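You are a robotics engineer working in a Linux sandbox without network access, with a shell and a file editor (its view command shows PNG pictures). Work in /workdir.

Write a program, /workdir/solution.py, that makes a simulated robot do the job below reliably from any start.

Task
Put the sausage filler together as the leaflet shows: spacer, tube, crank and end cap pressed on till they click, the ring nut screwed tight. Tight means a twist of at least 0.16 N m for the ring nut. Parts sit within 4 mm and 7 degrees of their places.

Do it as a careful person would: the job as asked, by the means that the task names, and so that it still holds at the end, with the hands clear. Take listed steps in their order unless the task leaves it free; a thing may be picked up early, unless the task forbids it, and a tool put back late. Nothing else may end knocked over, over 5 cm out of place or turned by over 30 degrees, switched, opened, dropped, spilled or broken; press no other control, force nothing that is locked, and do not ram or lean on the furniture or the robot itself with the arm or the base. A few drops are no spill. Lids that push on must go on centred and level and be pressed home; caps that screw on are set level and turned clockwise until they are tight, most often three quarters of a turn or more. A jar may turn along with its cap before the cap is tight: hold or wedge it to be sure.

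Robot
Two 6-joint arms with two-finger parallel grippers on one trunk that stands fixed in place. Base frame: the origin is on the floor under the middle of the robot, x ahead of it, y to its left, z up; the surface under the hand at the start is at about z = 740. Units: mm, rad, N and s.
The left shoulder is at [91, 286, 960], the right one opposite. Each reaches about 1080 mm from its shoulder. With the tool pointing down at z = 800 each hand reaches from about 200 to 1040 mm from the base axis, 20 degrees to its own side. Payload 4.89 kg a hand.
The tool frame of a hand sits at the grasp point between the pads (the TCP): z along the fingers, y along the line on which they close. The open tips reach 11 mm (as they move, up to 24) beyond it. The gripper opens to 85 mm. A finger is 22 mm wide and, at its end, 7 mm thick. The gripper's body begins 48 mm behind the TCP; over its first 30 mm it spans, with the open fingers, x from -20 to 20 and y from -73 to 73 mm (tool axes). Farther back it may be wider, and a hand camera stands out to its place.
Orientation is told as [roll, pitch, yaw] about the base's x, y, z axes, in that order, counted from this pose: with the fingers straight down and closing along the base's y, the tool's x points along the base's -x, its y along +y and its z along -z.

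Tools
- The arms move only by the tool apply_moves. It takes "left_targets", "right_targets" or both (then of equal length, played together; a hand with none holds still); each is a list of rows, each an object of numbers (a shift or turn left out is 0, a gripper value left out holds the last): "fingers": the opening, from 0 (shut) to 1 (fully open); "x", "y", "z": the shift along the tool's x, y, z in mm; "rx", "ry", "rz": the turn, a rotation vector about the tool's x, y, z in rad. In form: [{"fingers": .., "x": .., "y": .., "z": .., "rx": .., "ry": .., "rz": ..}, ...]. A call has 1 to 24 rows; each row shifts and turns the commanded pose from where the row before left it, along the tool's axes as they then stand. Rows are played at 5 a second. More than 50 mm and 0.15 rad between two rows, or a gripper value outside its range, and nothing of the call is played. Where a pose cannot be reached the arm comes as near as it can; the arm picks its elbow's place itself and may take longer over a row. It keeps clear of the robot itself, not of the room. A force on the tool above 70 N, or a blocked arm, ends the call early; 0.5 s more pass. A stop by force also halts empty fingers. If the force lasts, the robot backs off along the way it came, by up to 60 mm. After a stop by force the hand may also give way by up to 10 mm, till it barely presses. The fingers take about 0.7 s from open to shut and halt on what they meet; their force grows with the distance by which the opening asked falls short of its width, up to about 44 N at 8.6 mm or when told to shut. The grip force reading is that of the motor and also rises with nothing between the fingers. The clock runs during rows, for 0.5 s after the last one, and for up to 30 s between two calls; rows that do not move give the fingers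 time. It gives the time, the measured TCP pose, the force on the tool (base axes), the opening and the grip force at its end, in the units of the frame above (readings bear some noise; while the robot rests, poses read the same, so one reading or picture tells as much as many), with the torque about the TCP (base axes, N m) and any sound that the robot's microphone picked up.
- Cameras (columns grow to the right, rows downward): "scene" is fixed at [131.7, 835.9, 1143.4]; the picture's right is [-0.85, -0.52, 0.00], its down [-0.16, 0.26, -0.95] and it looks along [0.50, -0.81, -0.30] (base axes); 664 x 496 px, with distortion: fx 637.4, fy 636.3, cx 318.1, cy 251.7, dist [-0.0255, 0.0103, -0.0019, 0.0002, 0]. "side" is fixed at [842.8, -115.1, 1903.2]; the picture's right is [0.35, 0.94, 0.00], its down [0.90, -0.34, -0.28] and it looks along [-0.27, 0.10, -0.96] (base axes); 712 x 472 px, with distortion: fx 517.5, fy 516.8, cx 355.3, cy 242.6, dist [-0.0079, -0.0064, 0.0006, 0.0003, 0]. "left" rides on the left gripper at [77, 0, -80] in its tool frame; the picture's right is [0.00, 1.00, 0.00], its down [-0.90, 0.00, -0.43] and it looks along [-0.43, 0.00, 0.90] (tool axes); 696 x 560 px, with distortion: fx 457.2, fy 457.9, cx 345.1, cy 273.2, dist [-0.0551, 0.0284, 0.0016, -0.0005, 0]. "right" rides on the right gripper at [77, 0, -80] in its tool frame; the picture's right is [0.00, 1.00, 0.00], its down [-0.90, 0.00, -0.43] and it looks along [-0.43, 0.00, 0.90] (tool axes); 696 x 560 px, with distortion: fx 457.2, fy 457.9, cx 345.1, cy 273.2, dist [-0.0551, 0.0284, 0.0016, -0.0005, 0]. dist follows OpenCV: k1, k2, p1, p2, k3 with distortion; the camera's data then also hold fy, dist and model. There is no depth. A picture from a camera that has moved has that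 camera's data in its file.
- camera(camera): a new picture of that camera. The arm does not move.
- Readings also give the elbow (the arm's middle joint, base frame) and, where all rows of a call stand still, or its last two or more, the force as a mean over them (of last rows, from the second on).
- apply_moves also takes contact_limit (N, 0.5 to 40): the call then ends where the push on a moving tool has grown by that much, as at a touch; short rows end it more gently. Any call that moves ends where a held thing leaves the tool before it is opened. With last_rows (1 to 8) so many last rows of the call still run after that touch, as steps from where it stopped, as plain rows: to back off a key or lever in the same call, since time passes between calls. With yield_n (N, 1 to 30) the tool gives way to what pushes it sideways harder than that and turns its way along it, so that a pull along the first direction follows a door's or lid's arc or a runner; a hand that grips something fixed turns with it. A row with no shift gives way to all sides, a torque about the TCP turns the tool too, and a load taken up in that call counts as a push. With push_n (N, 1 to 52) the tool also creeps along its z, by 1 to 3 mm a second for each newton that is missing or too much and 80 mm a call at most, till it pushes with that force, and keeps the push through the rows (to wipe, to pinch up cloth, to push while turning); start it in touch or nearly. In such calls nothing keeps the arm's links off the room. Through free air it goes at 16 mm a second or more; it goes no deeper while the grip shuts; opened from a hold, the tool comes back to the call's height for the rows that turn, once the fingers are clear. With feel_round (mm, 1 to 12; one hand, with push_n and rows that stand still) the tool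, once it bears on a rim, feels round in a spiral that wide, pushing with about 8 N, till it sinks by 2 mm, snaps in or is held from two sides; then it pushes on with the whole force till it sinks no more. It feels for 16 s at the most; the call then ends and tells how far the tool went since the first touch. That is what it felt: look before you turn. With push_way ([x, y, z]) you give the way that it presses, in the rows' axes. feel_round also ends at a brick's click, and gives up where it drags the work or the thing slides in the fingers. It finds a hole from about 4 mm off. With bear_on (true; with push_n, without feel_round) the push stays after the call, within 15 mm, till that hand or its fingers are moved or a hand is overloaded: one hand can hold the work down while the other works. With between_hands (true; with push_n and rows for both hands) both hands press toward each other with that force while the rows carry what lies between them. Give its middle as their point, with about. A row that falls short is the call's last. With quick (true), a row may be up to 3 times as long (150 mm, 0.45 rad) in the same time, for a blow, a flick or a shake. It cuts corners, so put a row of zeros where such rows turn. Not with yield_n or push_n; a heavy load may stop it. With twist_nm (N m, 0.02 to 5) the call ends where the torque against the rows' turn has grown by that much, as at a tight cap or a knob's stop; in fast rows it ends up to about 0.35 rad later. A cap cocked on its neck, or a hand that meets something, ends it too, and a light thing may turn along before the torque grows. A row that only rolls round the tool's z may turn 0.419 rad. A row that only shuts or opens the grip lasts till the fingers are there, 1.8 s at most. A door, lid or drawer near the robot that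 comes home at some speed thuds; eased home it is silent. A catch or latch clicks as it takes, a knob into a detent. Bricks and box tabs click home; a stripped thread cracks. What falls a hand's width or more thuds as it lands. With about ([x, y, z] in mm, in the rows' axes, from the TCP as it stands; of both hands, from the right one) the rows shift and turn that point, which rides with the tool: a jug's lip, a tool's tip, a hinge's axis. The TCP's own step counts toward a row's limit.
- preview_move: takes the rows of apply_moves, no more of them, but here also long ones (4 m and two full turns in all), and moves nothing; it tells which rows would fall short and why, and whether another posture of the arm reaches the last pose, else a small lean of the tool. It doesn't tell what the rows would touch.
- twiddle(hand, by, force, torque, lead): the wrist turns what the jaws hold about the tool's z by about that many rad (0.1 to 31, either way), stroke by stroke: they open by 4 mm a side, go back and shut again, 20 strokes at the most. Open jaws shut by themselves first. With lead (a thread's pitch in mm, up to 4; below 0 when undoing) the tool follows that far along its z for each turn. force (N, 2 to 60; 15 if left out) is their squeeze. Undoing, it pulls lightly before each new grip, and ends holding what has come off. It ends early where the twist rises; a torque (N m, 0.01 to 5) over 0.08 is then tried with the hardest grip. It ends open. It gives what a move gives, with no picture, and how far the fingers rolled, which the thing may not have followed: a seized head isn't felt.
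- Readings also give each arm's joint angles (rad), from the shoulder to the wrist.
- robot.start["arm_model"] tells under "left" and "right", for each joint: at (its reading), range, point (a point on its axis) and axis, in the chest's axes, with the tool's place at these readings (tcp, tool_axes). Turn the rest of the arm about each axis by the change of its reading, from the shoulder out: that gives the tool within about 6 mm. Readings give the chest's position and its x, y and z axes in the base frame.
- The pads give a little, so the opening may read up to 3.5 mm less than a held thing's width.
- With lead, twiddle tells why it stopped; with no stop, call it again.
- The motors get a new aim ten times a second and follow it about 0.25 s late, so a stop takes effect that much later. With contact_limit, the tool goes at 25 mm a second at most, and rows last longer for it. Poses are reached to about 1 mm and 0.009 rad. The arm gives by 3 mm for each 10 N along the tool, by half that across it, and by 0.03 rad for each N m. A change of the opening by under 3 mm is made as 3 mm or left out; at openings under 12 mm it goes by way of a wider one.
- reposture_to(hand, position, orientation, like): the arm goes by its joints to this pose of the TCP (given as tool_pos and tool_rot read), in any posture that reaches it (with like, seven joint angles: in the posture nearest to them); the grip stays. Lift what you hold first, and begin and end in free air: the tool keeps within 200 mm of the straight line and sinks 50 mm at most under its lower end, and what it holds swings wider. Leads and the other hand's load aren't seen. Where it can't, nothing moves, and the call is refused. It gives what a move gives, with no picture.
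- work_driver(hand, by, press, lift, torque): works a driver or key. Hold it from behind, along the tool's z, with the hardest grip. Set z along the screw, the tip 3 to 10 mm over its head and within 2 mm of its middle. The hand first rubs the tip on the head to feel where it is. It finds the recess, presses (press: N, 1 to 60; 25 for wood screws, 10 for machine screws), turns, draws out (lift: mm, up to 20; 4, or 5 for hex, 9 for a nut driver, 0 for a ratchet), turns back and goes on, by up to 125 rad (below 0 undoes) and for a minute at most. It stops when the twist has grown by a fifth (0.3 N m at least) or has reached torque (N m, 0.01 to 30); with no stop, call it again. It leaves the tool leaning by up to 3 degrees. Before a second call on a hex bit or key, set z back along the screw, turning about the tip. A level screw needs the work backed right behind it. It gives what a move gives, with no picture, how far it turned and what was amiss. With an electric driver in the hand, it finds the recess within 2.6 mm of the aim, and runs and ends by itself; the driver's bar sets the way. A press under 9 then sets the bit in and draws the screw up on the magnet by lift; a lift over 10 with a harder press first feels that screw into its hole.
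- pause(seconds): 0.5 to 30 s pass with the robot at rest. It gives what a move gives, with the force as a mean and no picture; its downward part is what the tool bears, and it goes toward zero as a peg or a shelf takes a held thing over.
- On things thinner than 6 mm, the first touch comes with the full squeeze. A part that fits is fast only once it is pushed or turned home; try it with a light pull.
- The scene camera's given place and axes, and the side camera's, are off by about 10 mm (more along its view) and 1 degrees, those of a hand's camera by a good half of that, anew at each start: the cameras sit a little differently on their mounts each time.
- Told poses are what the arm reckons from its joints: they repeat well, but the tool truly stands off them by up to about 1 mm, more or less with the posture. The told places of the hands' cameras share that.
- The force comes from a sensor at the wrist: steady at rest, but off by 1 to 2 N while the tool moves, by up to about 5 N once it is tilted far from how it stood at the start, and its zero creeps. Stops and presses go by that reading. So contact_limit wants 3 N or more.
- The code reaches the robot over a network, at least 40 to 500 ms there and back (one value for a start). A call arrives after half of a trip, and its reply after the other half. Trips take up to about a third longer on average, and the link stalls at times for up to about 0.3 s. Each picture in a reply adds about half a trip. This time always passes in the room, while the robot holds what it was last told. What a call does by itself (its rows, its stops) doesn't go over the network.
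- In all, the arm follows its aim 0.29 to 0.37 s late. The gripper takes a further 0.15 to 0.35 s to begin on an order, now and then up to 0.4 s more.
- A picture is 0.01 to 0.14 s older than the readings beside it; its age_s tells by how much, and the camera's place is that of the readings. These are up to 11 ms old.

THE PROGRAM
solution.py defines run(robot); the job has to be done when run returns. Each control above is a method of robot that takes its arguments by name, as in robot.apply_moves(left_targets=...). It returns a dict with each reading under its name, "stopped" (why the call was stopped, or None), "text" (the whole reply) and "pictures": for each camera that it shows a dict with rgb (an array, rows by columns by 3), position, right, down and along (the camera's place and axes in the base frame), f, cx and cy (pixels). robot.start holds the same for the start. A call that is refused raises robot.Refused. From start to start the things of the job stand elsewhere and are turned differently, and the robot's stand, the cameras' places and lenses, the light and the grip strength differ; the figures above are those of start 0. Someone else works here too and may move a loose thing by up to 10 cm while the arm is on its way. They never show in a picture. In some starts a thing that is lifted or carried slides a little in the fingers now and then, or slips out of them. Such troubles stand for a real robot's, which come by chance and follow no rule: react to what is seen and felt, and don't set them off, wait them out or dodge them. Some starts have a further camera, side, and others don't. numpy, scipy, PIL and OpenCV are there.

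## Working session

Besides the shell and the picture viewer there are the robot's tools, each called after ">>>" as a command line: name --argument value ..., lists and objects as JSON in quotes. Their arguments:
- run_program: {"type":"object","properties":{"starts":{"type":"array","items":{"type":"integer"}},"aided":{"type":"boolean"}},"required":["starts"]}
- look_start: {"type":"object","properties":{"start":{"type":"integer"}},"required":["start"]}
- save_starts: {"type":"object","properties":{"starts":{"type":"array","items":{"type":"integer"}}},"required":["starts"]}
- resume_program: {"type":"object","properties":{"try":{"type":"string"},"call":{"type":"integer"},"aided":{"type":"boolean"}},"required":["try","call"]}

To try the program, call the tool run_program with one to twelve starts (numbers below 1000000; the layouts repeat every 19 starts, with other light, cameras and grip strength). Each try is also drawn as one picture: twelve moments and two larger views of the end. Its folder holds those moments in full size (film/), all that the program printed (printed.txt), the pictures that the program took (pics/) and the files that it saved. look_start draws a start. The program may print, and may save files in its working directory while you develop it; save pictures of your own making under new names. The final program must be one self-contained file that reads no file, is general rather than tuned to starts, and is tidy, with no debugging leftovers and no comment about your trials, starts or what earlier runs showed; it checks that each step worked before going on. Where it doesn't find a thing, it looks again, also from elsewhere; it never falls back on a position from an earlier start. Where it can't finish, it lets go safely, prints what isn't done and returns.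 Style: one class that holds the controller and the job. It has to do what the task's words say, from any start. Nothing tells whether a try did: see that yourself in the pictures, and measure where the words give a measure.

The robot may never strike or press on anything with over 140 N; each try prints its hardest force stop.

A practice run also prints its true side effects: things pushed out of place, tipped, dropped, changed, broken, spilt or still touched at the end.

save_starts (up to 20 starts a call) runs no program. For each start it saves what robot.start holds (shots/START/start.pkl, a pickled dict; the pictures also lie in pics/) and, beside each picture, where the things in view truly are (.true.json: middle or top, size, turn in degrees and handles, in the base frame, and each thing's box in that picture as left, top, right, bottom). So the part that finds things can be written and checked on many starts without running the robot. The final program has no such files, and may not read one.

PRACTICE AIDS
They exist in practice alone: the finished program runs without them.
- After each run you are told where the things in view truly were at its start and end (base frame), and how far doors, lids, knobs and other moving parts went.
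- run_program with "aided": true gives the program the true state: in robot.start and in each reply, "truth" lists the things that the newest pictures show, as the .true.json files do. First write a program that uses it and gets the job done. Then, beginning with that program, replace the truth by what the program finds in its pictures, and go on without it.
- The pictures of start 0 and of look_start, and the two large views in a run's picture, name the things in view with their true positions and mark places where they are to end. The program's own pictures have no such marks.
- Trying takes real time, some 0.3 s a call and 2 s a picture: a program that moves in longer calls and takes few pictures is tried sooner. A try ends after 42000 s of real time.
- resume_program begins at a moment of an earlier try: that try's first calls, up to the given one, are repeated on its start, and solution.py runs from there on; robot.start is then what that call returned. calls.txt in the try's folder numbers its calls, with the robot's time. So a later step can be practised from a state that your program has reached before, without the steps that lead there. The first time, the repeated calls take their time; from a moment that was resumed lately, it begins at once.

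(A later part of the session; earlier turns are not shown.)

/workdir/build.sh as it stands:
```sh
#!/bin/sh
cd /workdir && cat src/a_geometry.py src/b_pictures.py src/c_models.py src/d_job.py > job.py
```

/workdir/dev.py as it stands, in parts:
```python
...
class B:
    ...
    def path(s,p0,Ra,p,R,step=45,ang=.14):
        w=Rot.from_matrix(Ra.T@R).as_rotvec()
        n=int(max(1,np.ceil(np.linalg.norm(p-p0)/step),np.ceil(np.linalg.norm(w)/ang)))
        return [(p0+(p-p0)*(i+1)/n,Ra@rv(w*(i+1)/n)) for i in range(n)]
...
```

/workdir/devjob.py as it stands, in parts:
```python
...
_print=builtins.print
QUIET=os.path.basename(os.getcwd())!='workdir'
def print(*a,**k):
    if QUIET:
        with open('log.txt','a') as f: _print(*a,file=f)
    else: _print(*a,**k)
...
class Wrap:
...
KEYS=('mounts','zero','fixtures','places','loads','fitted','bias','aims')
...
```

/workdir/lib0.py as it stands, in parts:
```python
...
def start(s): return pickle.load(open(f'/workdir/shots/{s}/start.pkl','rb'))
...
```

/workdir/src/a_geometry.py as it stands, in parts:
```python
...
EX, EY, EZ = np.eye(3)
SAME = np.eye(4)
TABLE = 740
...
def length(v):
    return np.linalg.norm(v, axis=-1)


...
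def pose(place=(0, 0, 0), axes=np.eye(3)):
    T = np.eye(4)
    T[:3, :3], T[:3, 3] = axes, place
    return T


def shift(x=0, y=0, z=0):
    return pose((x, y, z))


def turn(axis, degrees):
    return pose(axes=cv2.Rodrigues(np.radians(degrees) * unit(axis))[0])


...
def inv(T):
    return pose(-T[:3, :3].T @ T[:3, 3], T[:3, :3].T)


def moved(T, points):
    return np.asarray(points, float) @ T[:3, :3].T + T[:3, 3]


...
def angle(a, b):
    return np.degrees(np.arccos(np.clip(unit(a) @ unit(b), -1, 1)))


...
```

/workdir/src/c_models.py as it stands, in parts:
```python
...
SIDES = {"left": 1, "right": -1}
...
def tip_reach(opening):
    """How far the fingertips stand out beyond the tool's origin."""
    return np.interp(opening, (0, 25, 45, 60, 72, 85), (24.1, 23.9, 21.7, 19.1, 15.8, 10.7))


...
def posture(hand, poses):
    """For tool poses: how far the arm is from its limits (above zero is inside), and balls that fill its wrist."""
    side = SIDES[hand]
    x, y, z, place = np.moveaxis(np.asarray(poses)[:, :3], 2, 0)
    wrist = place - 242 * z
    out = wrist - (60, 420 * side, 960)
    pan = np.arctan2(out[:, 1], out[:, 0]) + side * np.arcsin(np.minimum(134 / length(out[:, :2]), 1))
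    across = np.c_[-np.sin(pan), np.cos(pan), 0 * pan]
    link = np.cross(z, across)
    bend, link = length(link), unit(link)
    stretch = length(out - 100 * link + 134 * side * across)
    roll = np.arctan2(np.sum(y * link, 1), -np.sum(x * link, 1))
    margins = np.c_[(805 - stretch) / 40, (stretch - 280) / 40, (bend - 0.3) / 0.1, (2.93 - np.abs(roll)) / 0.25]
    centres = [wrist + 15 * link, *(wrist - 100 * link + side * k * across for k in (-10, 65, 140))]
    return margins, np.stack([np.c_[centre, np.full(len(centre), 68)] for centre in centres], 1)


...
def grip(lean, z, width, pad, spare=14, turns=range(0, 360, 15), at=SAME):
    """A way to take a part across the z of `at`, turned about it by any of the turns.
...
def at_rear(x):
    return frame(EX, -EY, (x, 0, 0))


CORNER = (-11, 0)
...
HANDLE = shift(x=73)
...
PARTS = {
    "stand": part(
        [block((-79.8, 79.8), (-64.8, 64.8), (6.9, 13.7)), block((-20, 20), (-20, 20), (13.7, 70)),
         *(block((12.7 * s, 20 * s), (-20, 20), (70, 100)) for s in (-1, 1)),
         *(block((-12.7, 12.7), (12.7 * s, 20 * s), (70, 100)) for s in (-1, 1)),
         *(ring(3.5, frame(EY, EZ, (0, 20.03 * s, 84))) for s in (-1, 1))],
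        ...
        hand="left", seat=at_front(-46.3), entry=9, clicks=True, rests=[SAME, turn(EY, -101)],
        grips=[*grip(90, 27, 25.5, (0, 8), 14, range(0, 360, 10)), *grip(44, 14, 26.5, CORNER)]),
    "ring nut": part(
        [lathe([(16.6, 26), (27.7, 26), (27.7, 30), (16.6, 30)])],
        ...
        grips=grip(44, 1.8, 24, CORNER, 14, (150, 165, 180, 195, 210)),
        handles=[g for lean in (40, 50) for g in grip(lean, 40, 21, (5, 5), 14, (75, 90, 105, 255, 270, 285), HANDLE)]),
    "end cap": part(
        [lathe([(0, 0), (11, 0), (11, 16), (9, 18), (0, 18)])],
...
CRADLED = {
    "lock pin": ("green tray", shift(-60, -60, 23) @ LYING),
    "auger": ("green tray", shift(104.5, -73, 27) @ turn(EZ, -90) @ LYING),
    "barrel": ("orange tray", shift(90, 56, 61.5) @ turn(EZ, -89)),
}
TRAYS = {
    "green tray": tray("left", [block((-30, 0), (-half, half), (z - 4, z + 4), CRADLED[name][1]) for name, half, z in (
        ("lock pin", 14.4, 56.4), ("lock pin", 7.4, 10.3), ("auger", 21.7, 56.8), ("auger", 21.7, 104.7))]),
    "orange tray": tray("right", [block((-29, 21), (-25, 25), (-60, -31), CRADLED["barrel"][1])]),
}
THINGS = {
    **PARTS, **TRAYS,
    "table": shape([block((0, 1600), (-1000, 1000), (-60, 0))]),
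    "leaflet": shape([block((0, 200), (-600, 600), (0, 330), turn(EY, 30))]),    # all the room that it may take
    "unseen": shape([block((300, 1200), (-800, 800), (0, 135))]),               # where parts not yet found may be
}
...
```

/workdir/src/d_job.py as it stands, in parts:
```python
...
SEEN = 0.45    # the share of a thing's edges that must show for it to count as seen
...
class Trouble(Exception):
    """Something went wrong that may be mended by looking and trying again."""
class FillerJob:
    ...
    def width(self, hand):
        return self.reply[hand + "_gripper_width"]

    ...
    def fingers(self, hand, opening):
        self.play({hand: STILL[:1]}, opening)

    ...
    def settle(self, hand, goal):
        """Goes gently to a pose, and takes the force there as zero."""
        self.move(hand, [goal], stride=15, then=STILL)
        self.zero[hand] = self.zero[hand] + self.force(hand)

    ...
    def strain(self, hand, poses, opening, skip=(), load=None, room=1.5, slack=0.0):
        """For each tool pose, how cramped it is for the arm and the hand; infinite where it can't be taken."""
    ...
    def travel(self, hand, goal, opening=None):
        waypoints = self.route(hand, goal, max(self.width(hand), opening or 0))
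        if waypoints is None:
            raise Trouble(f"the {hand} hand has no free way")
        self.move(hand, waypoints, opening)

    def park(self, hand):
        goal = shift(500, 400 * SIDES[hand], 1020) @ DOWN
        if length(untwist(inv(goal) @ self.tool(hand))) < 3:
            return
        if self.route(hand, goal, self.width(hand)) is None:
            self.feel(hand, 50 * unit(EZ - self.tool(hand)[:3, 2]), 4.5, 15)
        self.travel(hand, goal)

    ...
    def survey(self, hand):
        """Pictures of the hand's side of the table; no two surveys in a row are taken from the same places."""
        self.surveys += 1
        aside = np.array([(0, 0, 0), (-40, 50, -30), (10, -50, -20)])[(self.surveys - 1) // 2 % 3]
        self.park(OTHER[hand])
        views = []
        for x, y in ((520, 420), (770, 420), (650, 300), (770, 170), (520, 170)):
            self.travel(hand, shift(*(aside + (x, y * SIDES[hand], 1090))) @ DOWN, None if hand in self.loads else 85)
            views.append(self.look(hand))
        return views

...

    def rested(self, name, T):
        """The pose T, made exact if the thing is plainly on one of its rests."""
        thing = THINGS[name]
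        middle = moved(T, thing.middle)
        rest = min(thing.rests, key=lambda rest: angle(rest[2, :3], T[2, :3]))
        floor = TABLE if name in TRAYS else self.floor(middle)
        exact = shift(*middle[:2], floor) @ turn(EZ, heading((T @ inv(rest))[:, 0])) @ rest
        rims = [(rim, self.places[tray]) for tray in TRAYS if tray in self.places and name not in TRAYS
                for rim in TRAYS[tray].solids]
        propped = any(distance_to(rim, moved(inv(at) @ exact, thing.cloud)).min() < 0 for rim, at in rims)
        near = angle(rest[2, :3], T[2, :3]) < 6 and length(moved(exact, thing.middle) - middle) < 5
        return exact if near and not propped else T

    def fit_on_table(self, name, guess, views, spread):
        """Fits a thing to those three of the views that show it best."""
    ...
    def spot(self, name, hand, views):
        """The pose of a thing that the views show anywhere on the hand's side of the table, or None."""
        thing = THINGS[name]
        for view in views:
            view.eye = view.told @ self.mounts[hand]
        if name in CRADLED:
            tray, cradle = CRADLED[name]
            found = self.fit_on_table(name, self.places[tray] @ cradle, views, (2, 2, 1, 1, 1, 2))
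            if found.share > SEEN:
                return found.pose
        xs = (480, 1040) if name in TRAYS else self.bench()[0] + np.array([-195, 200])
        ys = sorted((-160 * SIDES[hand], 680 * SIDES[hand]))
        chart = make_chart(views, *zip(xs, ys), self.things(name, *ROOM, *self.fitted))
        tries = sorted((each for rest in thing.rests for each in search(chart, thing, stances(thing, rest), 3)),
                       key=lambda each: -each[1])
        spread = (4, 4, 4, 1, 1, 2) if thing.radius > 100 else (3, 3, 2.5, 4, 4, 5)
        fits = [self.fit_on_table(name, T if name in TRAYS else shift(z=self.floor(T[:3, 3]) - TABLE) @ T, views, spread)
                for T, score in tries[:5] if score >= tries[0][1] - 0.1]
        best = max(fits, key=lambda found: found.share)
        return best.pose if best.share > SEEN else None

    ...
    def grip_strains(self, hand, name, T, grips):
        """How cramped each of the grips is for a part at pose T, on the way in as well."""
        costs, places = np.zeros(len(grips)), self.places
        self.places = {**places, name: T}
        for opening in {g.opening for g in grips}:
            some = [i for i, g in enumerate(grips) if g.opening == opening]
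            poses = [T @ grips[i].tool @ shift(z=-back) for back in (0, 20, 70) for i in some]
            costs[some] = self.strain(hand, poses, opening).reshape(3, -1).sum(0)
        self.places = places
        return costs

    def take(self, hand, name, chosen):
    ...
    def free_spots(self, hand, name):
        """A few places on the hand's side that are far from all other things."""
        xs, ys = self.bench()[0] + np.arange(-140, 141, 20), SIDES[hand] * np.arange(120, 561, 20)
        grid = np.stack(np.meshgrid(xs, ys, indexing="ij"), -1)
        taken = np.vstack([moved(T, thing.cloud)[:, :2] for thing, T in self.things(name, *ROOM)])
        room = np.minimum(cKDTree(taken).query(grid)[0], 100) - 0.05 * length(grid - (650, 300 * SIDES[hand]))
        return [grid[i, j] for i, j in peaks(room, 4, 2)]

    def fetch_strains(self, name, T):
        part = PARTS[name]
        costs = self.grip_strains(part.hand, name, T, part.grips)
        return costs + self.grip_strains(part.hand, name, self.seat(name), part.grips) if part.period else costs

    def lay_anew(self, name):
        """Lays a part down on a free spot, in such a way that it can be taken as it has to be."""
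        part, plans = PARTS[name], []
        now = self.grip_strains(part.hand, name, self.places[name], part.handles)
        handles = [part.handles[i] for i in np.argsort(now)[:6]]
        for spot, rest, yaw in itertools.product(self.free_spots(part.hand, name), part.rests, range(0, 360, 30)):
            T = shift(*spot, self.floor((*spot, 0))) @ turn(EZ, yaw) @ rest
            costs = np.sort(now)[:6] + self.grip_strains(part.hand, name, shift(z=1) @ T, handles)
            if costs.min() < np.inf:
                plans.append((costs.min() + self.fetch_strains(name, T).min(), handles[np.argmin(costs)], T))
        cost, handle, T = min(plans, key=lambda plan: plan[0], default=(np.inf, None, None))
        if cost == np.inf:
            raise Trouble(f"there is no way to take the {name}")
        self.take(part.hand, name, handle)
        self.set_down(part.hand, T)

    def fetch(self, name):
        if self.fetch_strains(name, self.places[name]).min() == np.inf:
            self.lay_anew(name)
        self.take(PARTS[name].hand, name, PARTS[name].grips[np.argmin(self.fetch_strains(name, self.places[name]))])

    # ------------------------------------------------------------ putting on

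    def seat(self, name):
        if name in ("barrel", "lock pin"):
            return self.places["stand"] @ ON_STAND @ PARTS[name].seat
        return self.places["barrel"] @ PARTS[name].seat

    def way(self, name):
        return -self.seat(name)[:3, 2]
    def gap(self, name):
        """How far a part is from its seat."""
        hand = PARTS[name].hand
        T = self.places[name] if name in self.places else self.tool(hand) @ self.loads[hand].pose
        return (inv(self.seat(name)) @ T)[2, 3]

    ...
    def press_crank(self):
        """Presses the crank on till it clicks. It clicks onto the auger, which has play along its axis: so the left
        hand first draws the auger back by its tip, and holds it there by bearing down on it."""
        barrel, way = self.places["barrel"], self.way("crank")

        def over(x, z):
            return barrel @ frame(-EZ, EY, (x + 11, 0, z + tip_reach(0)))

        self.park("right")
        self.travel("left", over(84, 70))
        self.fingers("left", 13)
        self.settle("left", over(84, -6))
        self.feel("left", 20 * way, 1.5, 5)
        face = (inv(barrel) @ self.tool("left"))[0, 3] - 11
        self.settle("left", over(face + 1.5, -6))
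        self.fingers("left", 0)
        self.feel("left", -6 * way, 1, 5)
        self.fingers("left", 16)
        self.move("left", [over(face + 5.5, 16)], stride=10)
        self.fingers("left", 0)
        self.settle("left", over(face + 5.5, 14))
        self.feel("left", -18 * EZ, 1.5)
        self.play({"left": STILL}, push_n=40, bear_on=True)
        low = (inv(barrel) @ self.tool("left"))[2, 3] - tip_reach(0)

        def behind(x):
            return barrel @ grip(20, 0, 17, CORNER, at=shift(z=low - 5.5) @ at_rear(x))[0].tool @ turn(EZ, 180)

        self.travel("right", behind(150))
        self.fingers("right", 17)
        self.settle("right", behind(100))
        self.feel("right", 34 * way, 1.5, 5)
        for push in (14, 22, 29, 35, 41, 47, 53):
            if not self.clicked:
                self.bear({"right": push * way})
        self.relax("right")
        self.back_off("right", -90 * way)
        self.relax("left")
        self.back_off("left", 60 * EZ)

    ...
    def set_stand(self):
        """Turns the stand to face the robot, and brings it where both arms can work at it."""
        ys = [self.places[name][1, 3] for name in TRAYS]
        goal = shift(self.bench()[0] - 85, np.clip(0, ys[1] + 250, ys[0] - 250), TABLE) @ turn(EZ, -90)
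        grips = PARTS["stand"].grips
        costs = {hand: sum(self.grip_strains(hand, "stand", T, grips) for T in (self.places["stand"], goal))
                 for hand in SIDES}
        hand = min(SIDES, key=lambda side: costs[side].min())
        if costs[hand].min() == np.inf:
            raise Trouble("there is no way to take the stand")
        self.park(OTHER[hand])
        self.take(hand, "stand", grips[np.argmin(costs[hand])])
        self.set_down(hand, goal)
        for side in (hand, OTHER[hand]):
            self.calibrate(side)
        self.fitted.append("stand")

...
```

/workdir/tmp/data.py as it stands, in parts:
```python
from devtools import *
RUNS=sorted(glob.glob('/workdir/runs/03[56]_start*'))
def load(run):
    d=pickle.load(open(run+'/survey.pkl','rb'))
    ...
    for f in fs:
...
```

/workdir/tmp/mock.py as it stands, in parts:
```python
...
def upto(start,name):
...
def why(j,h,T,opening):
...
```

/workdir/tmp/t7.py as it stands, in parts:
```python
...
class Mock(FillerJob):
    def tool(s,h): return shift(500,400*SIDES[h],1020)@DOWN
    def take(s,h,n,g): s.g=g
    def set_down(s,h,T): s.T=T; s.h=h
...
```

```bash
cd /workdir && python - <<'E'
import re
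p='src/c_models.py'; s=open(p).read()
s=s.replace("""    margins = np.c_[(805 - stretch) / 40, (stretch - 280) / 40, (bend - 0.3) / 0.1, (2.93 - np.abs(roll)) / 0.25]
""","""    margins = np.c_[(805 - stretch) / 40, (stretch - 190) / 40, (wrist[:, 0] - 355) / 20, (bend - 0.3) / 0.1,
                    (2.98 - np.abs(roll)) / 0.25]
""")
s=s.replace("""        handles=[g for lean in (40, 50) for g in grip(lean, 40, 21, (5, 5), 14, (75, 90, 105, 255, 270, 285), HANDLE)]),
""","""        handles=[g for lean in (35, 50, 65, 90, -90, -65)
                 for g in grip(lean, 40, 21, (5, 4), 14, (60, 75, 90, 105, 120, 240, 255, 270, 285, 300), HANDLE)]),
""")
s=s.replace("""        grips=[*grip(90, 27, 25.5, (0, 8), 14, range(0, 360, 10)), *grip(44, 14, 26.5, CORNER)]),
""","""        grips=[*grip(90, 27, 25.5, (0, 8), 14, range(0, 360, 10)), *grip(44, 14, 26.5, CORNER)],
        handles=[g for lean in (-90, 60, 90) for g in grip(lean, 27, 25.5, (0, 8), 14)]),
""")
open(p,'w').write(s)
p='src/d_job.py'; s=open(p).read()
s=s.replace("((520, 420), (770, 420), (650, 300), (770, 170), (520, 170))","((520, 450), (770, 450), (650, 310), (770, 170), (520, 170))")
open(p,'w').write(s)
E
./build.sh && time ./py tmp/t7.py
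```

```text
19 stand l0 bar:0/0 loc:1/inf aug:0/0 spa:0/0 tub:1/0 rin:0/0 thr:0/0 cra:(re 0+0)1/0 push[0.0, 1.0, inf] end:0/0 hop:0/0 pus:0/0 3s
20 stand l0 bar:0/0 loc:2/inf aug:0/0 spa:0/0 tub:0/0 rin:1/0 thr:0/0 cra:(re 0+0)1/0 push[0.0, 1.0, 1.0] end:0/0 hop:0/0 pus:0/0 3s
21 stand l1 bar:1/0 loc:1/0 aug:0/0 spa:0/0 tub:1/0 rin:0/0 thr:0/0 cra:NONEinf/0 push[0.0, 1.0, 1.0] end:0/0 hop:0/0 pus:0/0 3s
22 stand l0 bar:1/0 loc:0/0 aug:0/0 spa:0/0 tub:4/0 rin:1/0 thr:0/0 cra:(re 0+0)1/0 push[0.0, 1.0, 1.0] end:0/0 hop:0/0 pus:0/0 3s
23 stand l0 bar:0/0 loc:1/2 aug:0/0 spa:0/0 tub:1/0 rin:1/0 thr:0/0 cra:1/0 push[0.0, 1.0, 1.0] end:0/0 hop:0/0 pus:0/0 1s
24 stand r0 bar:0/0 loc:0/0 aug:0/0 spa:0/0 tub:1/0 rin:0/0 thr:0/0 cra:(re 0+0)1/0 push[0.0, 0.0, 1.0] end:0/0 hop:0/0 pus:0/0 3s
25 stand r0 bar:1/0 loc:0/0 aug:1/0 spa:0/0 tub:1/0 rin:0/0 thr:1/0 cra:(re 0+0)1/0 push[0.0, 1.0, 1.0] end:0/0 hop:0/0 pus:0/0 3s
26 stand l1 bar:1/0 loc:0/0 aug:1/0 spa:1/0 tub:1/0 rin:1/0 thr:0/0 cra:(re 0+0)1/0 push[0.0, 1.0, 1.0] end:2/0 hop:0/0 pus:0/0 3s
27 stand r0 bar:0/0 loc:0/0 aug:0/0 spa:0/0 tub:0/0 rin:0/0 thr:0/0 cra:1/0 push[0.0, 0.0, 1.0] end:0/0 hop:0/0 pus:0/0 1s
28 stand l0 bar:0/0 loc:0/0 aug:0/0 spa:0/0 tub:2/0 rin:0/0 thr:2/0 cra:NONEinf/0 push[0.0, 1.0, 1.0] end:0/0 hop:0/0 pus:0/0 3s
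29 stand l0 bar:1/0 loc:NONEinf/0 aug:1/0 spa:0/0 tub:1/0 rin:0/0 thr:0/0 cra:(re 0+0)1/0 push[1.0, 1.0, 1.0] end:0/0 hop:0/0 pus:0/0 3s
30 stand l0 bar:0/0 loc:1/0 aug:0/0 spa:0/0 tub:1/0 rin:0/0 thr:1/0 cra:(re 0+0)1/0 push[1.0, 1.0, 1.0] end:0/0 hop:0/0 pus:0/0 3s
31 stand l0 bar:0/0 loc:1/0 aug:0/0 spa:0/0 tub:0/0 rin:0/0 thr:1/0 cra:(re 0+0)1/0 push[0.0, 1.0, 1.0] end:0/0 hop:0/0 pus:0/0 3s
32 stand r0 bar:0/0 loc:2/inf aug:0/0 spa:0/0 tub:1/0 rin:0/0 thr:0/0 cra:NONEinf/0 push[0.0, 0.0, 1.0] end:0/0 hop:0/0 pus:0/0 3s
33 stand r0 bar:0/0 loc:1/0 aug:0/0 spa:0/0 tub:1/0 rin:1/0 thr:1/0 cra:1/0 push[0.0, 1.0, 1.0] end:0/0 hop:0/0 pus:0/0 1s
34 stand l0 bar:0/0 loc:1/0 aug:0/0 spa:0/0 tub:1/0 rin:0/0 thr:0/0 cra:(re 0+0)1/0 push[1.0, 1.0, 1.0] end:0/0 hop:0/0 pus:0/0 2s
35 stand r0 bar:0/0 loc:0/0 aug:1/0 spa:0/0 tub:1/0 rin:0/0 thr:0/0 cra:(re 0+0)1/0 push[0.0, 0.0, 1.0] end:0/0 hop:0/0 pus:0/0 3s
36 stand r1 bar:1/0 loc:0/0 aug:1/0 spa:1/0 tub:1/0 rin:1/0 thr:1/0 cra:NONEinf/0 push[0.0, 1.0, 1.0] end:1/0 hop:0/0 pus:0/1 3s
37 stand r1 bar:1/0 loc:0/0 aug:1/0 spa:0/0 tub:4/0 rin:0/0 thr:0/0 cra:(re 0+0)1/0 push[0.0, 0.0, 0.0] end:1/0 hop:0/0 pus:0/0 3s
real	0m25.487s
user	0m48.261s
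sys	0m0.158s
```

```bash
cd /workdir && sed -i 's/goal = shift(self.bench()\[0\] - 85, np.clip/goal = shift(max(self.bench()[0] - 85, 660), np.clip/' src/d_job.py && ./build.sh && cat > tmp/t8.py <<'E'
sys=__import__('sys'); sys.path.insert(0,'/workdir/tmp')
from mock import *
from collections import Counter
for st in (21,28,32,36):
    j=upto(st,'crank'); T=j.places['crank']; p=PARTS['crank']
    print(st,'crank at',T[:3,3].round(),'z',T[:3,2].round(2),'x',T[:3,0].round(2),{n:j.places[n][:2,3].round().tolist() for n in('hopper','pusher','end cap')})
    c=Counter()
    for g in p.handles:
        w=why(j,'right',T@g.tool,g.opening)
        if 'table' not in w and (T@g.tool)[2,2]<-0.3: print('   ',(T@g.tool)[:3,2].round(2),(T@g.tool)[:3,0].round(2),w)
E
./py tmp/t8.py | cut -c1-200
```

```text
21 crank at [ 678. -231.  756.] z [ 1.   -0.02  0.07] x [0.02 1.   0.  ] {'hopper': [818.0, -334.0], 'pusher': [790.0, -194.0], 'end cap': [730.0, -326.0]}
    [-0.79 -0.27 -0.55] [ 0.61 -0.42 -0.67] arm[-1.4 16.8 28.4  7.   1.7],orange tray -27.5(r27),pusher -7.4(r11)
    [-0.78 -0.13 -0.61] [ 0.62 -0.22 -0.75] arm[-0.9 16.3 28.3  7.   0.7],orange tray -27.5(r27),pusher -8.1(r11)
    [-0.78  0.02 -0.63] [ 0.63 -0.01 -0.78] arm[-0.5 15.9 28.2  6.9 -0.2],orange tray -27.6(r27),pusher -17.0(r45)
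    [-0.78  0.16 -0.61] [ 0.63  0.2  -0.75] arm[-0.2 15.6 28.2  6.7 -0.1],orange tray -27.7(r27),pusher -30.9(r45)
    [-0.78  0.3  -0.55] [ 0.63  0.4  -0.67] arm[-0.1 15.5 28.2  6.4  0.9],orange tray -27.8(r27),pusher -35.2(r45)
    [-0.6  -0.37 -0.71] [ 0.8  -0.34 -0.5 ] arm[-0.1 15.5 25.9  6.8  1.7],orange tray -0.1(r3)
    [-0.59 -0.19 -0.78] [ 0.8  -0.18 -0.57] ok
    [-0.59  0.01 -0.81] [ 0.81 -0.02 -0.59] arm[ 1.1 14.3 25.7  7.  -0.1],pusher -9.2(r45)
    [-0.59  0.21 -0.78] [ 0.81  0.15 -0.57] arm[ 1.5 13.9 25.7  6.7 -0.3],pusher -20.6(r45)
    [-0.59  0.4  -0.71] [ 0.81  0.3  -0.5 ] orange tray -0.1(r3),pusher -29.7(r45)
    [-0.38 -0.45 -0.81] [ 0.93 -0.23 -0.3 ] ok
    [-0.37 -0.23 -0.9 ] [ 0.93 -0.13 -0.34] ok
    [-0.36  0.01 -0.93] [ 0.93 -0.02 -0.36] ok
    [-0.36  0.24 -0.9 ] [ 0.93  0.09 -0.34] arm[ 3.3 12.  22.6  6.6 -0.6],pusher -1.8(r45)
    [-0.36  0.46 -0.81] [ 0.93  0.19 -0.3 ] pusher -7.3(r45)
    [ 0.05 -0.5  -0.86] [ 1.   -0.02  0.07] auger -4.1(r25),barrel -13.0(r68)
    [ 0.06 -0.26 -0.96] [ 1.   -0.02  0.07] ok
    [ 0.07 -0.   -1.  ] [ 1.   -0.02  0.07] ok
    [ 0.07  0.26 -0.96] [ 1.   -0.02  0.07] arm[ 6.3  9.1 17.   6.7 -0.2]
    [ 0.07  0.5  -0.86] [ 1.   -0.02  0.07] arm[ 6.7  8.6 17.   5.7 -0.6]
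    [ 0.05 -0.5  -0.86] [-1.    0.02 -0.07] barrel -6.4(r68)
    [ 0.06 -0.26 -0.96] [-1.    0.02 -0.07] ok
    [ 0.07 -0.   -1.  ] [-1.    0.02 -0.07] ok
    [ 0.07  0.26 -0.96] [-1.    0.02 -0.07] ok
    [ 0.07  0.5  -0.86] [-1.    0.02 -0.07] ok
    [-0.38 -0.45 -0.81] [-0.93  0.23  0.3 ] orange tray -2.5(r3),auger -2.1(r27)
    [-0.37 -0.23 -0.9 ] [-0.93  0.13  0.34] ok
    [-0.36  0.01 -0.93] [-0.93  0.02  0.36] ok
    [-0.36  0.24 -0.9 ] [-0.93 -0.09  0.34] pusher -8.5(r45)
    [-0.36  0.46 -0.81] [-0.93 -0.19  0.3 ] orange tray -2.5(r3),pusher -14.7(r45)
28 crank at [ 607. -306.  756.] z [ 0.51 -0.86  0.07] x [0.86 0.51 0.  ] {'hopper': [802.0, -373.0], 'pusher': [690.0, -412.0], 'end cap': [771.0, -472.0]}
    [-0.65  0.53 -0.55] [-0.03 -0.74 -0.67] orange tray -2.7(r27),hopper -14.8(r27)
    [-0.53  0.59 -0.61] [ 0.14 -0.65 -0.75] orange tray -2.7(r27),hopper -14.8(r27)
    [-0.4   0.67 -0.63] [ 0.32 -0.54 -0.78] orange tray -2.7(r27),hopper -14.7(r27),pusher -3.2(r45)
    [-0.27  0.75 -0.61] [ 0.5  -0.43 -0.75] orange tray -2.7(r27),hopper -14.6(r27),pusher -22.9(r45)
    [-0.15  0.82 -0.55] [ 0.67 -0.33 -0.67] arm[ 5.6  9.8 18.6  3.9 -0.2],orange tray -2.8(r27),hopper -14.6(r27),pusher -41.8(r45)
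    [-0.63  0.32 -0.71] [ 0.13 -0.85 -0.5 ] orange tray -0.1(r3),hopper -18.4(r27)
    [-0.47  0.41 -0.78] [ 0.27 -0.78 -0.57] hopper -16.7(r27)
    [-0.3   0.51 -0.81] [ 0.41 -0.7  -0.59] hopper -12.3(r27)
    [-0.13  0.61 -0.78] [ 0.56 -0.61 -0.57] hopper -6.0(r27),pusher -9.5(r45)
    [ 0.03  0.71 -0.71] [ 0.69 -0.53 -0.5 ] orange tray -0.1(r3),pusher -25.9(r45)
    [-0.58  0.08 -0.81] [ 0.29 -0.91 -0.3 ] ok
    [-0.39  0.19 -0.9 ] [ 0.38 -0.86 -0.34] ok
    [-0.18  0.31 -0.93] [ 0.48 -0.8  -0.36] ok
    [ 0.02  0.43 -0.9 ] [ 0.57 -0.75 -0.34] ok
    [ 0.2   0.55 -0.81] [ 0.66 -0.69 -0.3 ] pusher -12.0(r27)
    [-0.4  -0.31 -0.86] [ 0.51 -0.86  0.07] ok
    [-0.19 -0.19 -0.96] [ 0.51 -0.86  0.07] ok
    [ 0.04 -0.06 -1.  ] [ 0.51 -0.86  0.07] ok
    [ 0.26  0.07 -0.96] [ 0.51 -0.86  0.07] ok
    [ 0.46  0.2  -0.86] [ 0.51 -0.86  0.07] ok
    [-0.4  -0.31 -0.86] [-0.51  0.86 -0.07] ok
    [-0.19 -0.19 -0.96] [-0.51  0.86 -0.07] ok
    [ 0.04 -0.06 -1.  ] [-0.51  0.86 -0.07] ok
    [ 0.26  0.07 -0.96] [-0.51  0.86 -0.07] ok
    [ 0.46  0.2  -0.86] [-0.51  0.86 -0.07] ok
    [-0.58  0.08 -0.81] [-0.29  0.91  0.3 ] orange tray -2.5(r3)
    [-0.39  0.19 -0.9 ] [-0.38  0.86  0.34] ok
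    [-0.18  0.31 -0.93] [-0.48  0.8   0.36] ok
    [ 0.02  0.43 -0.9 ] [-0.57  0.75  0.34] ok
    [ 0.2   0.55 -0.81] [-0.66  0.69  0.3 ] orange tray -2.5(r3),pusher -14.9(r25)
32 crank at [ 632. -263.  756.] z [0.99 0.1  0.07] x [-0.1  1.   0. ] {'hopper': [736.0, -470.0], 'pusher': [587.0, -484.0], 'end cap': [602.0, -268.0]}
    [-0.75 -0.36 -0.55] [ 0.66 -0.35 -0.67] orange tray -10.4(r27)
    [-0.76 -0.22 -0.61] [ 0.65 -0.15 -0.75] orange tray -10.4(r27)
    [-0.77 -0.08 -0.63] [ 0.63  0.06 -0.78] arm[ 0.9 14.5 25.4  7.  -0.5],orange tray -10.4(r27)
    [-0.79  0.07 -0.61] [ 0.6   0.27 -0.75] orange tray -10.4(r27)
    [-0.81  0.21 -0.55] [ 0.58  0.47 -0.67] leaflet -6.5(r68),orange tray -10.5(r11)
    [-0.55 -0.44 -0.71] [ 0.83 -0.24 -0.5 ] orange tray -2.6(r3)
    [-0.57 -0.26 -0.78] [ 0.82 -0.09 -0.57] orange tray -0.2(r3)
    [-0.58 -0.06 -0.81] [ 0.81  0.08 -0.59] arm[ 2.5 12.9 22.9  7.  -0.5]
    [-0.61  0.14 -0.78] [ 0.79  0.25 -0.57] ok
    [-0.63  0.32 -0.71] [ 0.77  0.4  -0.5 ] orange tray -0.1(r3)
    [-0.32 -0.49 -0.81] [ 0.95 -0.12 -0.3 ] orange tray -2.3(r3)
    [-0.34 -0.27 -0.9 ] [ 0.94 -0.02 -0.34] ok
    [-0.36 -0.04 -0.93] [ 0.93  0.09 -0.36] arm[ 4.3 11.1 19.9  7.  -0.4]
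    [-0.38  0.2  -0.9 ] [ 0.92  0.2  -0.34] arm[ 4.6 10.8 20.2  6.7 -0.1]
    [-0.41  0.41 -0.81] [ 0.9  0.3 -0.3] ok
    [ 0.11 -0.49 -0.86] [0.99 0.1  0.07] orange tray -3.2(r3),auger -0.7(r45),barrel -14.8(r68)
    [ 0.09 -0.25 -0.96] [0.99 0.1  0.07] orange tray -1.1(r3)
    [ 0.07  0.01 -1.  ] [0.99 0.1  0.07] arm[ 7.3  8.1 14.3  7.  -0.4]
    [ 0.04  0.26 -0.96] [0.99 0.1  0.07] arm[ 7.7  7.7 14.7  6.7 -0.4]
    [ 0.01  0.5  -0.86] [0.99 0.1  0.07] ok
    [ 0.11 -0.49 -0.86] [-0.99 -0.1  -0.07] orange tray -2.2(r3),auger -3.4(r44),barrel -15.7(r68)
    [ 0.09 -0.25 -0.96] [-0.99 -0.1  -0.07] ok
    [ 0.07  0.01 -1.  ] [-0.99 -0.1  -0.07] ok
    [ 0.04  0.26 -0.96] [-0.99 -0.1  -0.07] ok
    [ 0.01  0.5  -0.86] [-0.99 -0.1  -0.07] ok
    [-0.32 -0.49 -0.81] [-0.95  0.12  0.3 ] orange tray -3.4(r3)
    [-0.34 -0.27 -0.9 ] [-0.94  0.02  0.34] orange tray -0.1(r3)
    [-0.36 -0.04 -0.93] [-0.93 -0.09  0.36] ok
    [-0.38  0.2  -0.9 ] [-0.92 -0.2   0.34] ok
    [-0.41  0.41 -0.81] [-0.9 -0.3  0.3] orange tray -2.5(r3)
36 crank at [ 839. -344.  756.] z [0.79 0.61 0.07] x [-0.61  0.79  0.  ] {'hopper': [922.0, -488.0], 'pusher': [708.0, -288.0], 'end cap': [690.0, -374.0]}
    [-0.45 -0.7  -0.55] [ 0.74  0.05 -0.67] arm[-1.5 16.9 29.2  5.1 -0.1],orange tray -2.5(r27)
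    [-0.53 -0.59 -0.61] [ 0.63  0.21 -0.75] arm[-1.8 17.1 30.3  5.8 -0.2],orange tray -2.4(r27)
    [-0.62 -0.47 -0.63] [ 0.5   0.38 -0.78] arm[-2.1 17.5 31.5  6.3  0.7],orange tray -2.4(r27)
    [-0.71 -0.36 -0.61] [ 0.37  0.55 -0.75] arm[-2.6 18.  32.7  6.6  1.5],orange tray -2.4(r27)
    [-0.8  -0.25 -0.55] [ 0.24  0.7  -0.67] arm[-3.2 18.6 33.9  6.8  2.4],orange tray -2.5(r27)
    [-0.24 -0.67 -0.71] [ 0.83  0.23 -0.5 ] arm[ 0.3 15.  26.5  5.1 -0.5],orange tray -0.1(r3)
    [-0.35 -0.52 -0.78] [ 0.74  0.36 -0.57] arm[-0.  15.4 27.9  6.   0.3]
    [-0.47 -0.36 -0.81] [ 0.64  0.49 -0.59] arm[-0.6 15.9 29.5  6.6  1.1]
    [-0.59 -0.2  -0.78] [ 0.54  0.62 -0.57] arm[-1.2 16.6 31.1  6.9  1.9]
    [-0.71 -0.06 -0.71] [ 0.44  0.74 -0.5 ] arm[-2.  17.4 32.7  7.   2.6],orange tray -0.1(r3)
    [-0.02 -0.58 -0.81] [ 0.87  0.4  -0.3 ] ok
    [-0.14 -0.41 -0.9 ] [ 0.81  0.48 -0.34] ok
    [-0.28 -0.22 -0.93] [ 0.74  0.57 -0.36] ok
    [-0.43 -0.03 -0.9 ] [ 0.67  0.65 -0.34] ok
    [-0.57  0.14 -0.81] [ 0.61  0.73 -0.3 ] arm[-0.6 16.  30.8  6.9  2.7]
    [ 0.35 -0.36 -0.86] [0.79 0.61 0.07] ok
    [ 0.21 -0.16 -0.96] [0.79 0.61 0.07] ok
    [ 0.06  0.04 -1.  ] [0.79 0.61 0.07] ok
    [-0.1   0.25 -0.96] [0.79 0.61 0.07] ok
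    [-0.26  0.43 -0.86] [0.79 0.61 0.07] ok
    [ 0.35 -0.36 -0.86] [-0.79 -0.61 -0.07] pusher -6.2(r27)
    [ 0.21 -0.16 -0.96] [-0.79 -0.61 -0.07] ok
    [ 0.06  0.04 -1.  ] [-0.79 -0.61 -0.07] ok
    [-0.1   0.25 -0.96] [-0.79 -0.61 -0.07] ok
    [-0.26  0.43 -0.86] [-0.79 -0.61 -0.07] ok
    [-0.02 -0.58 -0.81] [-0.87 -0.4   0.3 ] orange tray -2.5(r3)
    [-0.14 -0.41 -0.9 ] [-0.81 -0.48  0.34] ok
    [-0.28 -0.22 -0.93] [-0.74 -0.57  0.36] ok
    [-0.43 -0.03 -0.9 ] [-0.67 -0.65  0.34] ok
    [-0.57  0.14 -0.81] [-0.61 -0.73  0.3 ] arm[-0.8 16.2 31.1  6.9  8.6],orange tray -2.5(r3)
```

```bash
cd /workdir && python - <<'E'
p='src/d_job.py'; s=open(p).read()
a=s.index("    def lay_anew(self, name):"); b=s.index("    # ------------------------------------------------------------ putting on")
s=s[:a]+'''    def imagine(self, name, T, cost):
        """What the cost would be if a part were at another pose."""
        places, self.places = self.places, {**self.places, name: T}
        value = cost()
        self.places = places
        return value

    def lay_anew(self, name, hindrance=lambda: 0):
        """Lays a part down on a free spot where it hinders little, if possible so that it can be taken as it must."""
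        part, plans = PARTS[name], []
        now = self.grip_strains(part.hand, name, self.places[name], part.handles)
        best = [i for i in np.argsort(now)[:24] if now[i] < np.inf]
        for spot, rest, yaw in itertools.product(self.free_spots(part.hand, name), part.rests, range(0, 360, 30)):
            T = shift(*spot, self.floor((*spot, 0))) @ turn(EZ, yaw) @ rest
            some = [i for i in best if (T @ part.handles[i].tool)[2, 2] < -0.4]
            costs = now[some] + self.grip_strains(part.hand, name, shift(z=1) @ T, [part.handles[i] for i in some])
            if some and costs.min() < np.inf:
                later = min(self.fetch_strains(name, T).min(), 100) + self.imagine(name, T, hindrance)
                plans.append((costs.min() + later, part.handles[some[np.argmin(costs)]], T))
        cost, handle, T = min(plans, key=lambda plan: plan[0], default=(np.inf, None, None))
        if cost == np.inf:
            raise Trouble(f"there is no way to take the {name}")
        self.take(part.hand, name, handle)
        self.set_down(part.hand, T)

    def make_room(self, cost, keep=None):
        """If the cost of a move is infinite only for a loose part in its way, lays that part aside."""
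        loose = [name for name in PARTS if name in self.places and name not in (*self.fitted, *CRADLED, keep)]
        gains = {name: self.imagine(name, SAME, cost) for name in loose if cost() == np.inf}
        if gains and min(gains.values()) < np.inf:
            self.lay_anew(min(gains, key=gains.get), cost)

    def fetch(self, name):
        def cost():
            return self.fetch_strains(name, self.places[name]).min()

        self.make_room(cost, name)
        for _ in range(3):
            if cost() < np.inf:
                best = np.argmin(self.fetch_strains(name, self.places[name]))
                return self.take(PARTS[name].hand, name, PARTS[name].grips[best])
            self.lay_anew(name)
        raise Trouble(f"the {name} can't be taken as it has to be")

'''+s[b:]
s=s.replace('''        """How cramped each of the grips is for a part at pose T, on the way in as well."""
        costs, places = np.zeros(len(grips)), self.places
        self.places = {**places, name: T}
        for opening in {g.opening for g in grips}:
            some = [i for i, g in enumerate(grips) if g.opening == opening]
            poses = [T @ grips[i].tool @ shift(z=-back) for back in (0, 20, 70) for i in some]
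            costs[some] = self.strain(hand, poses, opening).reshape(3, -1).sum(0)
        self.places = places
        return costs
''','''        """How cramped each of the grips is for a part at pose T, on the way in as well."""
        costs = np.zeros(len(grips))
        for opening in {g.opening for g in grips}:
            some = [i for i, g in enumerate(grips) if g.opening == opening]
            poses = [T @ grips[i].tool @ shift(z=-back) for back in (0, 20, 70) for i in some]
            costs[some] = self.imagine(name, T, lambda: self.strain(hand, poses, opening)).reshape(3, -1).sum(0)
        return costs
''')
s=s.replace('''        rest = min(thing.rests, key=lambda rest: angle(rest[2, :3], T[2, :3]))
        floor = TABLE if name in TRAYS else self.floor(middle)
        exact =''','''        rest = min(thing.rests, key=lambda rest: angle(rest[2, :3], T[2, :3]))
        floor = TABLE if name in TRAYS else self.floor(middle)
        if name in CRADLED and length(moved(self.cradle(name), thing.middle) - middle) < 10:
            rest, floor = shift(*-moved(self.cradle(name), thing.middle)[:2]) @ self.cradle(name), 0
        exact =''')
s=s.replace('''    def rested(self, name, T):
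''','''    def cradle(self, name):
        tray, place = CRADLED[name]
        return self.places[tray] @ place

    def rested(self, name, T):
''')
s=s.replace('''            tray, cradle = CRADLED[name]
            found = self.fit_on_table(name, self.places[tray] @ cradle, views, (2, 2, 1, 1, 1, 2))
            if found.share > SEEN:
''','''            found = self.fit_on_table(name, self.cradle(name), views, (2, 2, 0.5, 0.5, 0.5, 2))
            if found.share > SEEN - 0.1:
''')
s=s.replace('''        self.park("right")
        self.travel("left", over(84, 70))
''','''        def behind(x, z):
            return barrel @ grip(20, 0, 17, CORNER, at=shift(z=z) @ at_rear(x))[0].tool @ turn(EZ, 180)

        self.make_room(lambda: self.strain("right", [behind(x, -6.5) for x in (150, 110, 76)], 17, self.fitted).sum())
        self.park("right")
        self.travel("left", over(84, 70))
''')
s=s.replace('''        low = (inv(barrel) @ self.tool("left"))[2, 3] - tip_reach(0)

        def behind(x):
            return barrel @ grip(20, 0, 17, CORNER, at=shift(z=low - 5.5) @ at_rear(x))[0].tool @ turn(EZ, 180)

        self.travel("right", behind(150))
        self.fingers("right", 17)
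        self.settle("right", behind(100))
''','''        low = (inv(barrel) @ self.tool("left"))[2, 3] - tip_reach(0) - 5.5
        self.travel("right", behind(150, low))
        self.fingers("right", 17)
        self.settle("right", behind(100, low))
''')
open(p,'w').write(s)

p='devjob.py'; s=open(p).read()
s=s[:s.index("KEYS=")]+'''KEYS=('mounts','zero','places','loads','fitted','astray','clicked','surveys','bias','aims')
LOGGED=('survey','find','calibrate','take','release','set_down','lay_anew','fetch','offer','slide','touch','shove','squeeze','press_crank','screw','set_stand','put_on','park')
class Dev(FillerJob):
    def __init__(s,robot):
        w=Wrap(robot)
        if not {'left','right'}<=set(w.start.get('pictures') or {}):
            w.start={**pickle.load(open('/workdir/shots/0/start.pkl','rb')),**{k:v for k,v in w.start.items() if k!='pictures'}}
        super().__init__(w); s.stop_after=None
    def save(s,tag):
        d={k:getattr(s,k) for k in KEYS}; d['n']=s.robot.n; d['truth']=s.robot.truth; d['reply']={k:v for k,v in s.reply.items() if k!='pictures'}
        pickle.dump(d,open('state_%s.pkl'%tag.replace(' ','_'),'wb')); print('== saved',tag,'call',s.robot.n,'t',s.reply['t'])
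    def load(s,run,tag):
        d=pickle.load(open(glob.glob('/workdir/runs/%s*/state_%s.pkl'%(run,tag.replace(' ','_')))[0],'rb'))
        for k in KEYS: setattr(s,k,d[k])
        s.robot.n=d['n']; s.robot.truth=d['truth']
        s.reply=s.robot.pause(seconds=.5)
    def tell(s,*names):
        for n in names:
            t=s.robot.truth.get(n)
            if t: print('  truth',n,t['centre'],'yaw',t['yaw'],'tilt',t['tilt'],t['foot_top_z'])
    def persist(s,step,*a):
        tag=a[0] if a and step.__name__=='put_on' else step.__name__
        ok=super().persist(step,*a)
        if tag!='park': s.save(tag)
        if tag==s.stop_after: raise Done
        return ok
    def go_on(s,after):
        names=list(PARTS); names=names[names.index(after)+1:]
        for n in names:
            if not s.persist(s.put_on,n): job.print('Not done',n); break
        for h in SIDES: s.persist(s.park,h)
class Done(Exception): pass
def _logged(name):
    f=getattr(FillerJob,name)
    def g(s,*a,**k):
        if name!='park': print('#%d t%.0f'%(s.robot.n,s.reply['t']),name.upper(),*[x for x in a if isinstance(x,(str,int,float))])
        r=f(s,*a,**k)
        if name=='find' and a[0] in s.places: print('  found',a[0],moved(s.places[a[0]],THINGS[a[0]].middle),'z',s.places[a[0]][:3,2]); s.tell(a[0])
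        if name=='take': print('  width',s.width(a[0]))
        if name in('slide','shove'): print('  gap %.1f'%s.gap(a[0]))
        if name=='touch': print('  went %.1f'%r)
        return r
    g.__name__=name
    return g
for _n in LOGGED: setattr(Dev,_n,_logged(_n))
def both(*a):
    _print(*a)
    if QUIET: print('!!',*a)
job.print=both
'''
open(p,'w').write(s)
E
./build.sh && time ./py tmp/t7.py; cat > solution.py <<'E'
import sys; sys.path.insert(0,'/workdir')
from devjob import *
def run(robot):
    Dev(robot).run()
E
```

```text
19 stand l0 bar:0/0 loc:1/0 aug:0/0 spa:0/0 tub:1/0 rin:0/0 thr:0/0 cra:(re 1+0)1/0 push[0.0, 1.0, 1.0] end:0/0 hop:0/0 pus:0/0 3s
20 stand l0 bar:0/0 loc:2/0 aug:0/0 spa:0/0 tub:0/0 rin:1/0 thr:0/0 cra:(re 0+0)1/0 push[0.0, 1.0, 1.0] end:0/0 hop:0/0 pus:0/0 3s
21 stand l1 bar:1/0 loc:1/0 aug:0/0 spa:0/0 tub:1/0 rin:0/0 thr:0/0 cra:(re 2+0)1/0 push[0.0, 1.0, 1.0] end:0/0 hop:0/0 pus:0/0 3s
22 stand l0 bar:1/0 loc:0/0 aug:0/0 spa:0/0 tub:4/0 rin:1/0 thr:0/0 cra:(re 0+0)1/0 push[0.0, 1.0, 1.0] end:0/0 hop:0/0 pus:0/0 3s
23 stand r0 bar:0/0 loc:1/0 aug:0/0 spa:0/0 tub:1/0 rin:1/0 thr:0/0 cra:1/0 push[0.0, 1.0, 1.0] end:0/0 hop:0/0 pus:0/0 1s
24 stand r0 bar:0/0 loc:0/0 aug:0/0 spa:0/0 tub:1/0 rin:0/0 thr:0/0 cra:(re 0+0)1/0 push[0.0, 0.0, 1.0] end:0/0 hop:0/0 pus:0/0 4s
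25 stand r0 bar:1/0 loc:0/0 aug:1/0 spa:0/0 tub:1/0 rin:0/0 thr:1/0 cra:(re 0+0)1/0 push[0.0, 1.0, 1.0] end:0/0 hop:0/0 pus:0/0 3s
26 stand l1 bar:1/0 loc:0/0 aug:1/0 spa:1/0 tub:1/0 rin:1/0 thr:0/0 cra:(re 0+0)1/0 push[0.0, 1.0, 1.0] end:2/0 hop:0/0 pus:0/0 3s
27 stand r0 bar:0/0 loc:0/0 aug:0/0 spa:0/0 tub:0/0 rin:0/0 thr:0/0 cra:1/0 push[0.0, 0.0, 1.0] end:0/0 hop:0/0 pus:0/0 1s
28 stand l0 bar:0/0 loc:0/0 aug:0/0 spa:0/0 tub:2/0 rin:0/0 thr:2/0 cra:(re 0+0)1/0 push[0.0, 1.0, 1.0] end:0/0 hop:0/0 pus:0/0 3s
29 stand l0 bar:1/0 loc:NONEinf/0 aug:1/0 spa:0/0 tub:1/0 rin:0/0 thr:0/0 cra:(re 0+0)1/0 push[1.0, 1.0, 1.0] end:0/0 hop:0/0 pus:0/0 3s
30 stand l0 bar:0/0 loc:1/0 aug:0/0 spa:0/0 tub:1/0 rin:0/0 thr:1/0 cra:(re 0+0)1/0 push[1.0, 1.0, 1.0] end:0/0 hop:0/0 pus:0/0 3s
31 stand l0 bar:0/0 loc:1/0 aug:0/0 spa:0/0 tub:0/0 rin:0/0 thr:1/0 cra:(re 0+0)1/0 push[0.0, 1.0, 1.0] end:0/0 hop:0/0 pus:0/0 3s
32 stand r0 bar:0/0 loc:2/0 aug:0/0 spa:0/0 tub:1/0 rin:0/0 thr:0/0 cra:(re 2+0)1/0 push[0.0, 1.0, 1.0] end:0/0 hop:0/0 pus:0/0 3s
33 stand r0 bar:0/0 loc:1/0 aug:0/0 spa:0/0 tub:1/0 rin:1/0 thr:1/0 cra:1/0 push[0.0, 1.0, 1.0] end:0/0 hop:0/0 pus:0/0 1s
34 stand l0 bar:0/0 loc:1/0 aug:0/0 spa:0/0 tub:1/0 rin:0/0 thr:0/0 cra:(re 0+0)1/0 push[0.0, 1.0, 1.0] end:0/0 hop:0/0 pus:0/0 3s
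35 stand r0 bar:0/0 loc:0/0 aug:1/0 spa:0/0 tub:1/0 rin:0/0 thr:0/0 cra:(re 0+0)1/0 push[0.0, 1.0, 1.0] end:0/0 hop:0/0 pus:0/0 4s
36 stand r1 bar:1/0 loc:0/0 aug:1/0 spa:1/0 tub:1/0 rin:1/0 thr:1/0 cra:(re 2+1)1/0 push[0.0, 1.0, 1.0] end:1/0 hop:0/0 pus:0/1 3s
37 stand r1 bar:1/0 loc:0/0 aug:1/0 spa:0/0 tub:4/0 rin:0/0 thr:0/0 cra:(re 1+0)1/0 push[0.0, 0.0, 0.0] end:1/0 hop:0/0 pus:0/0 4s
real	0m28.599s
user	0m54.112s
sys	0m0.133s
```

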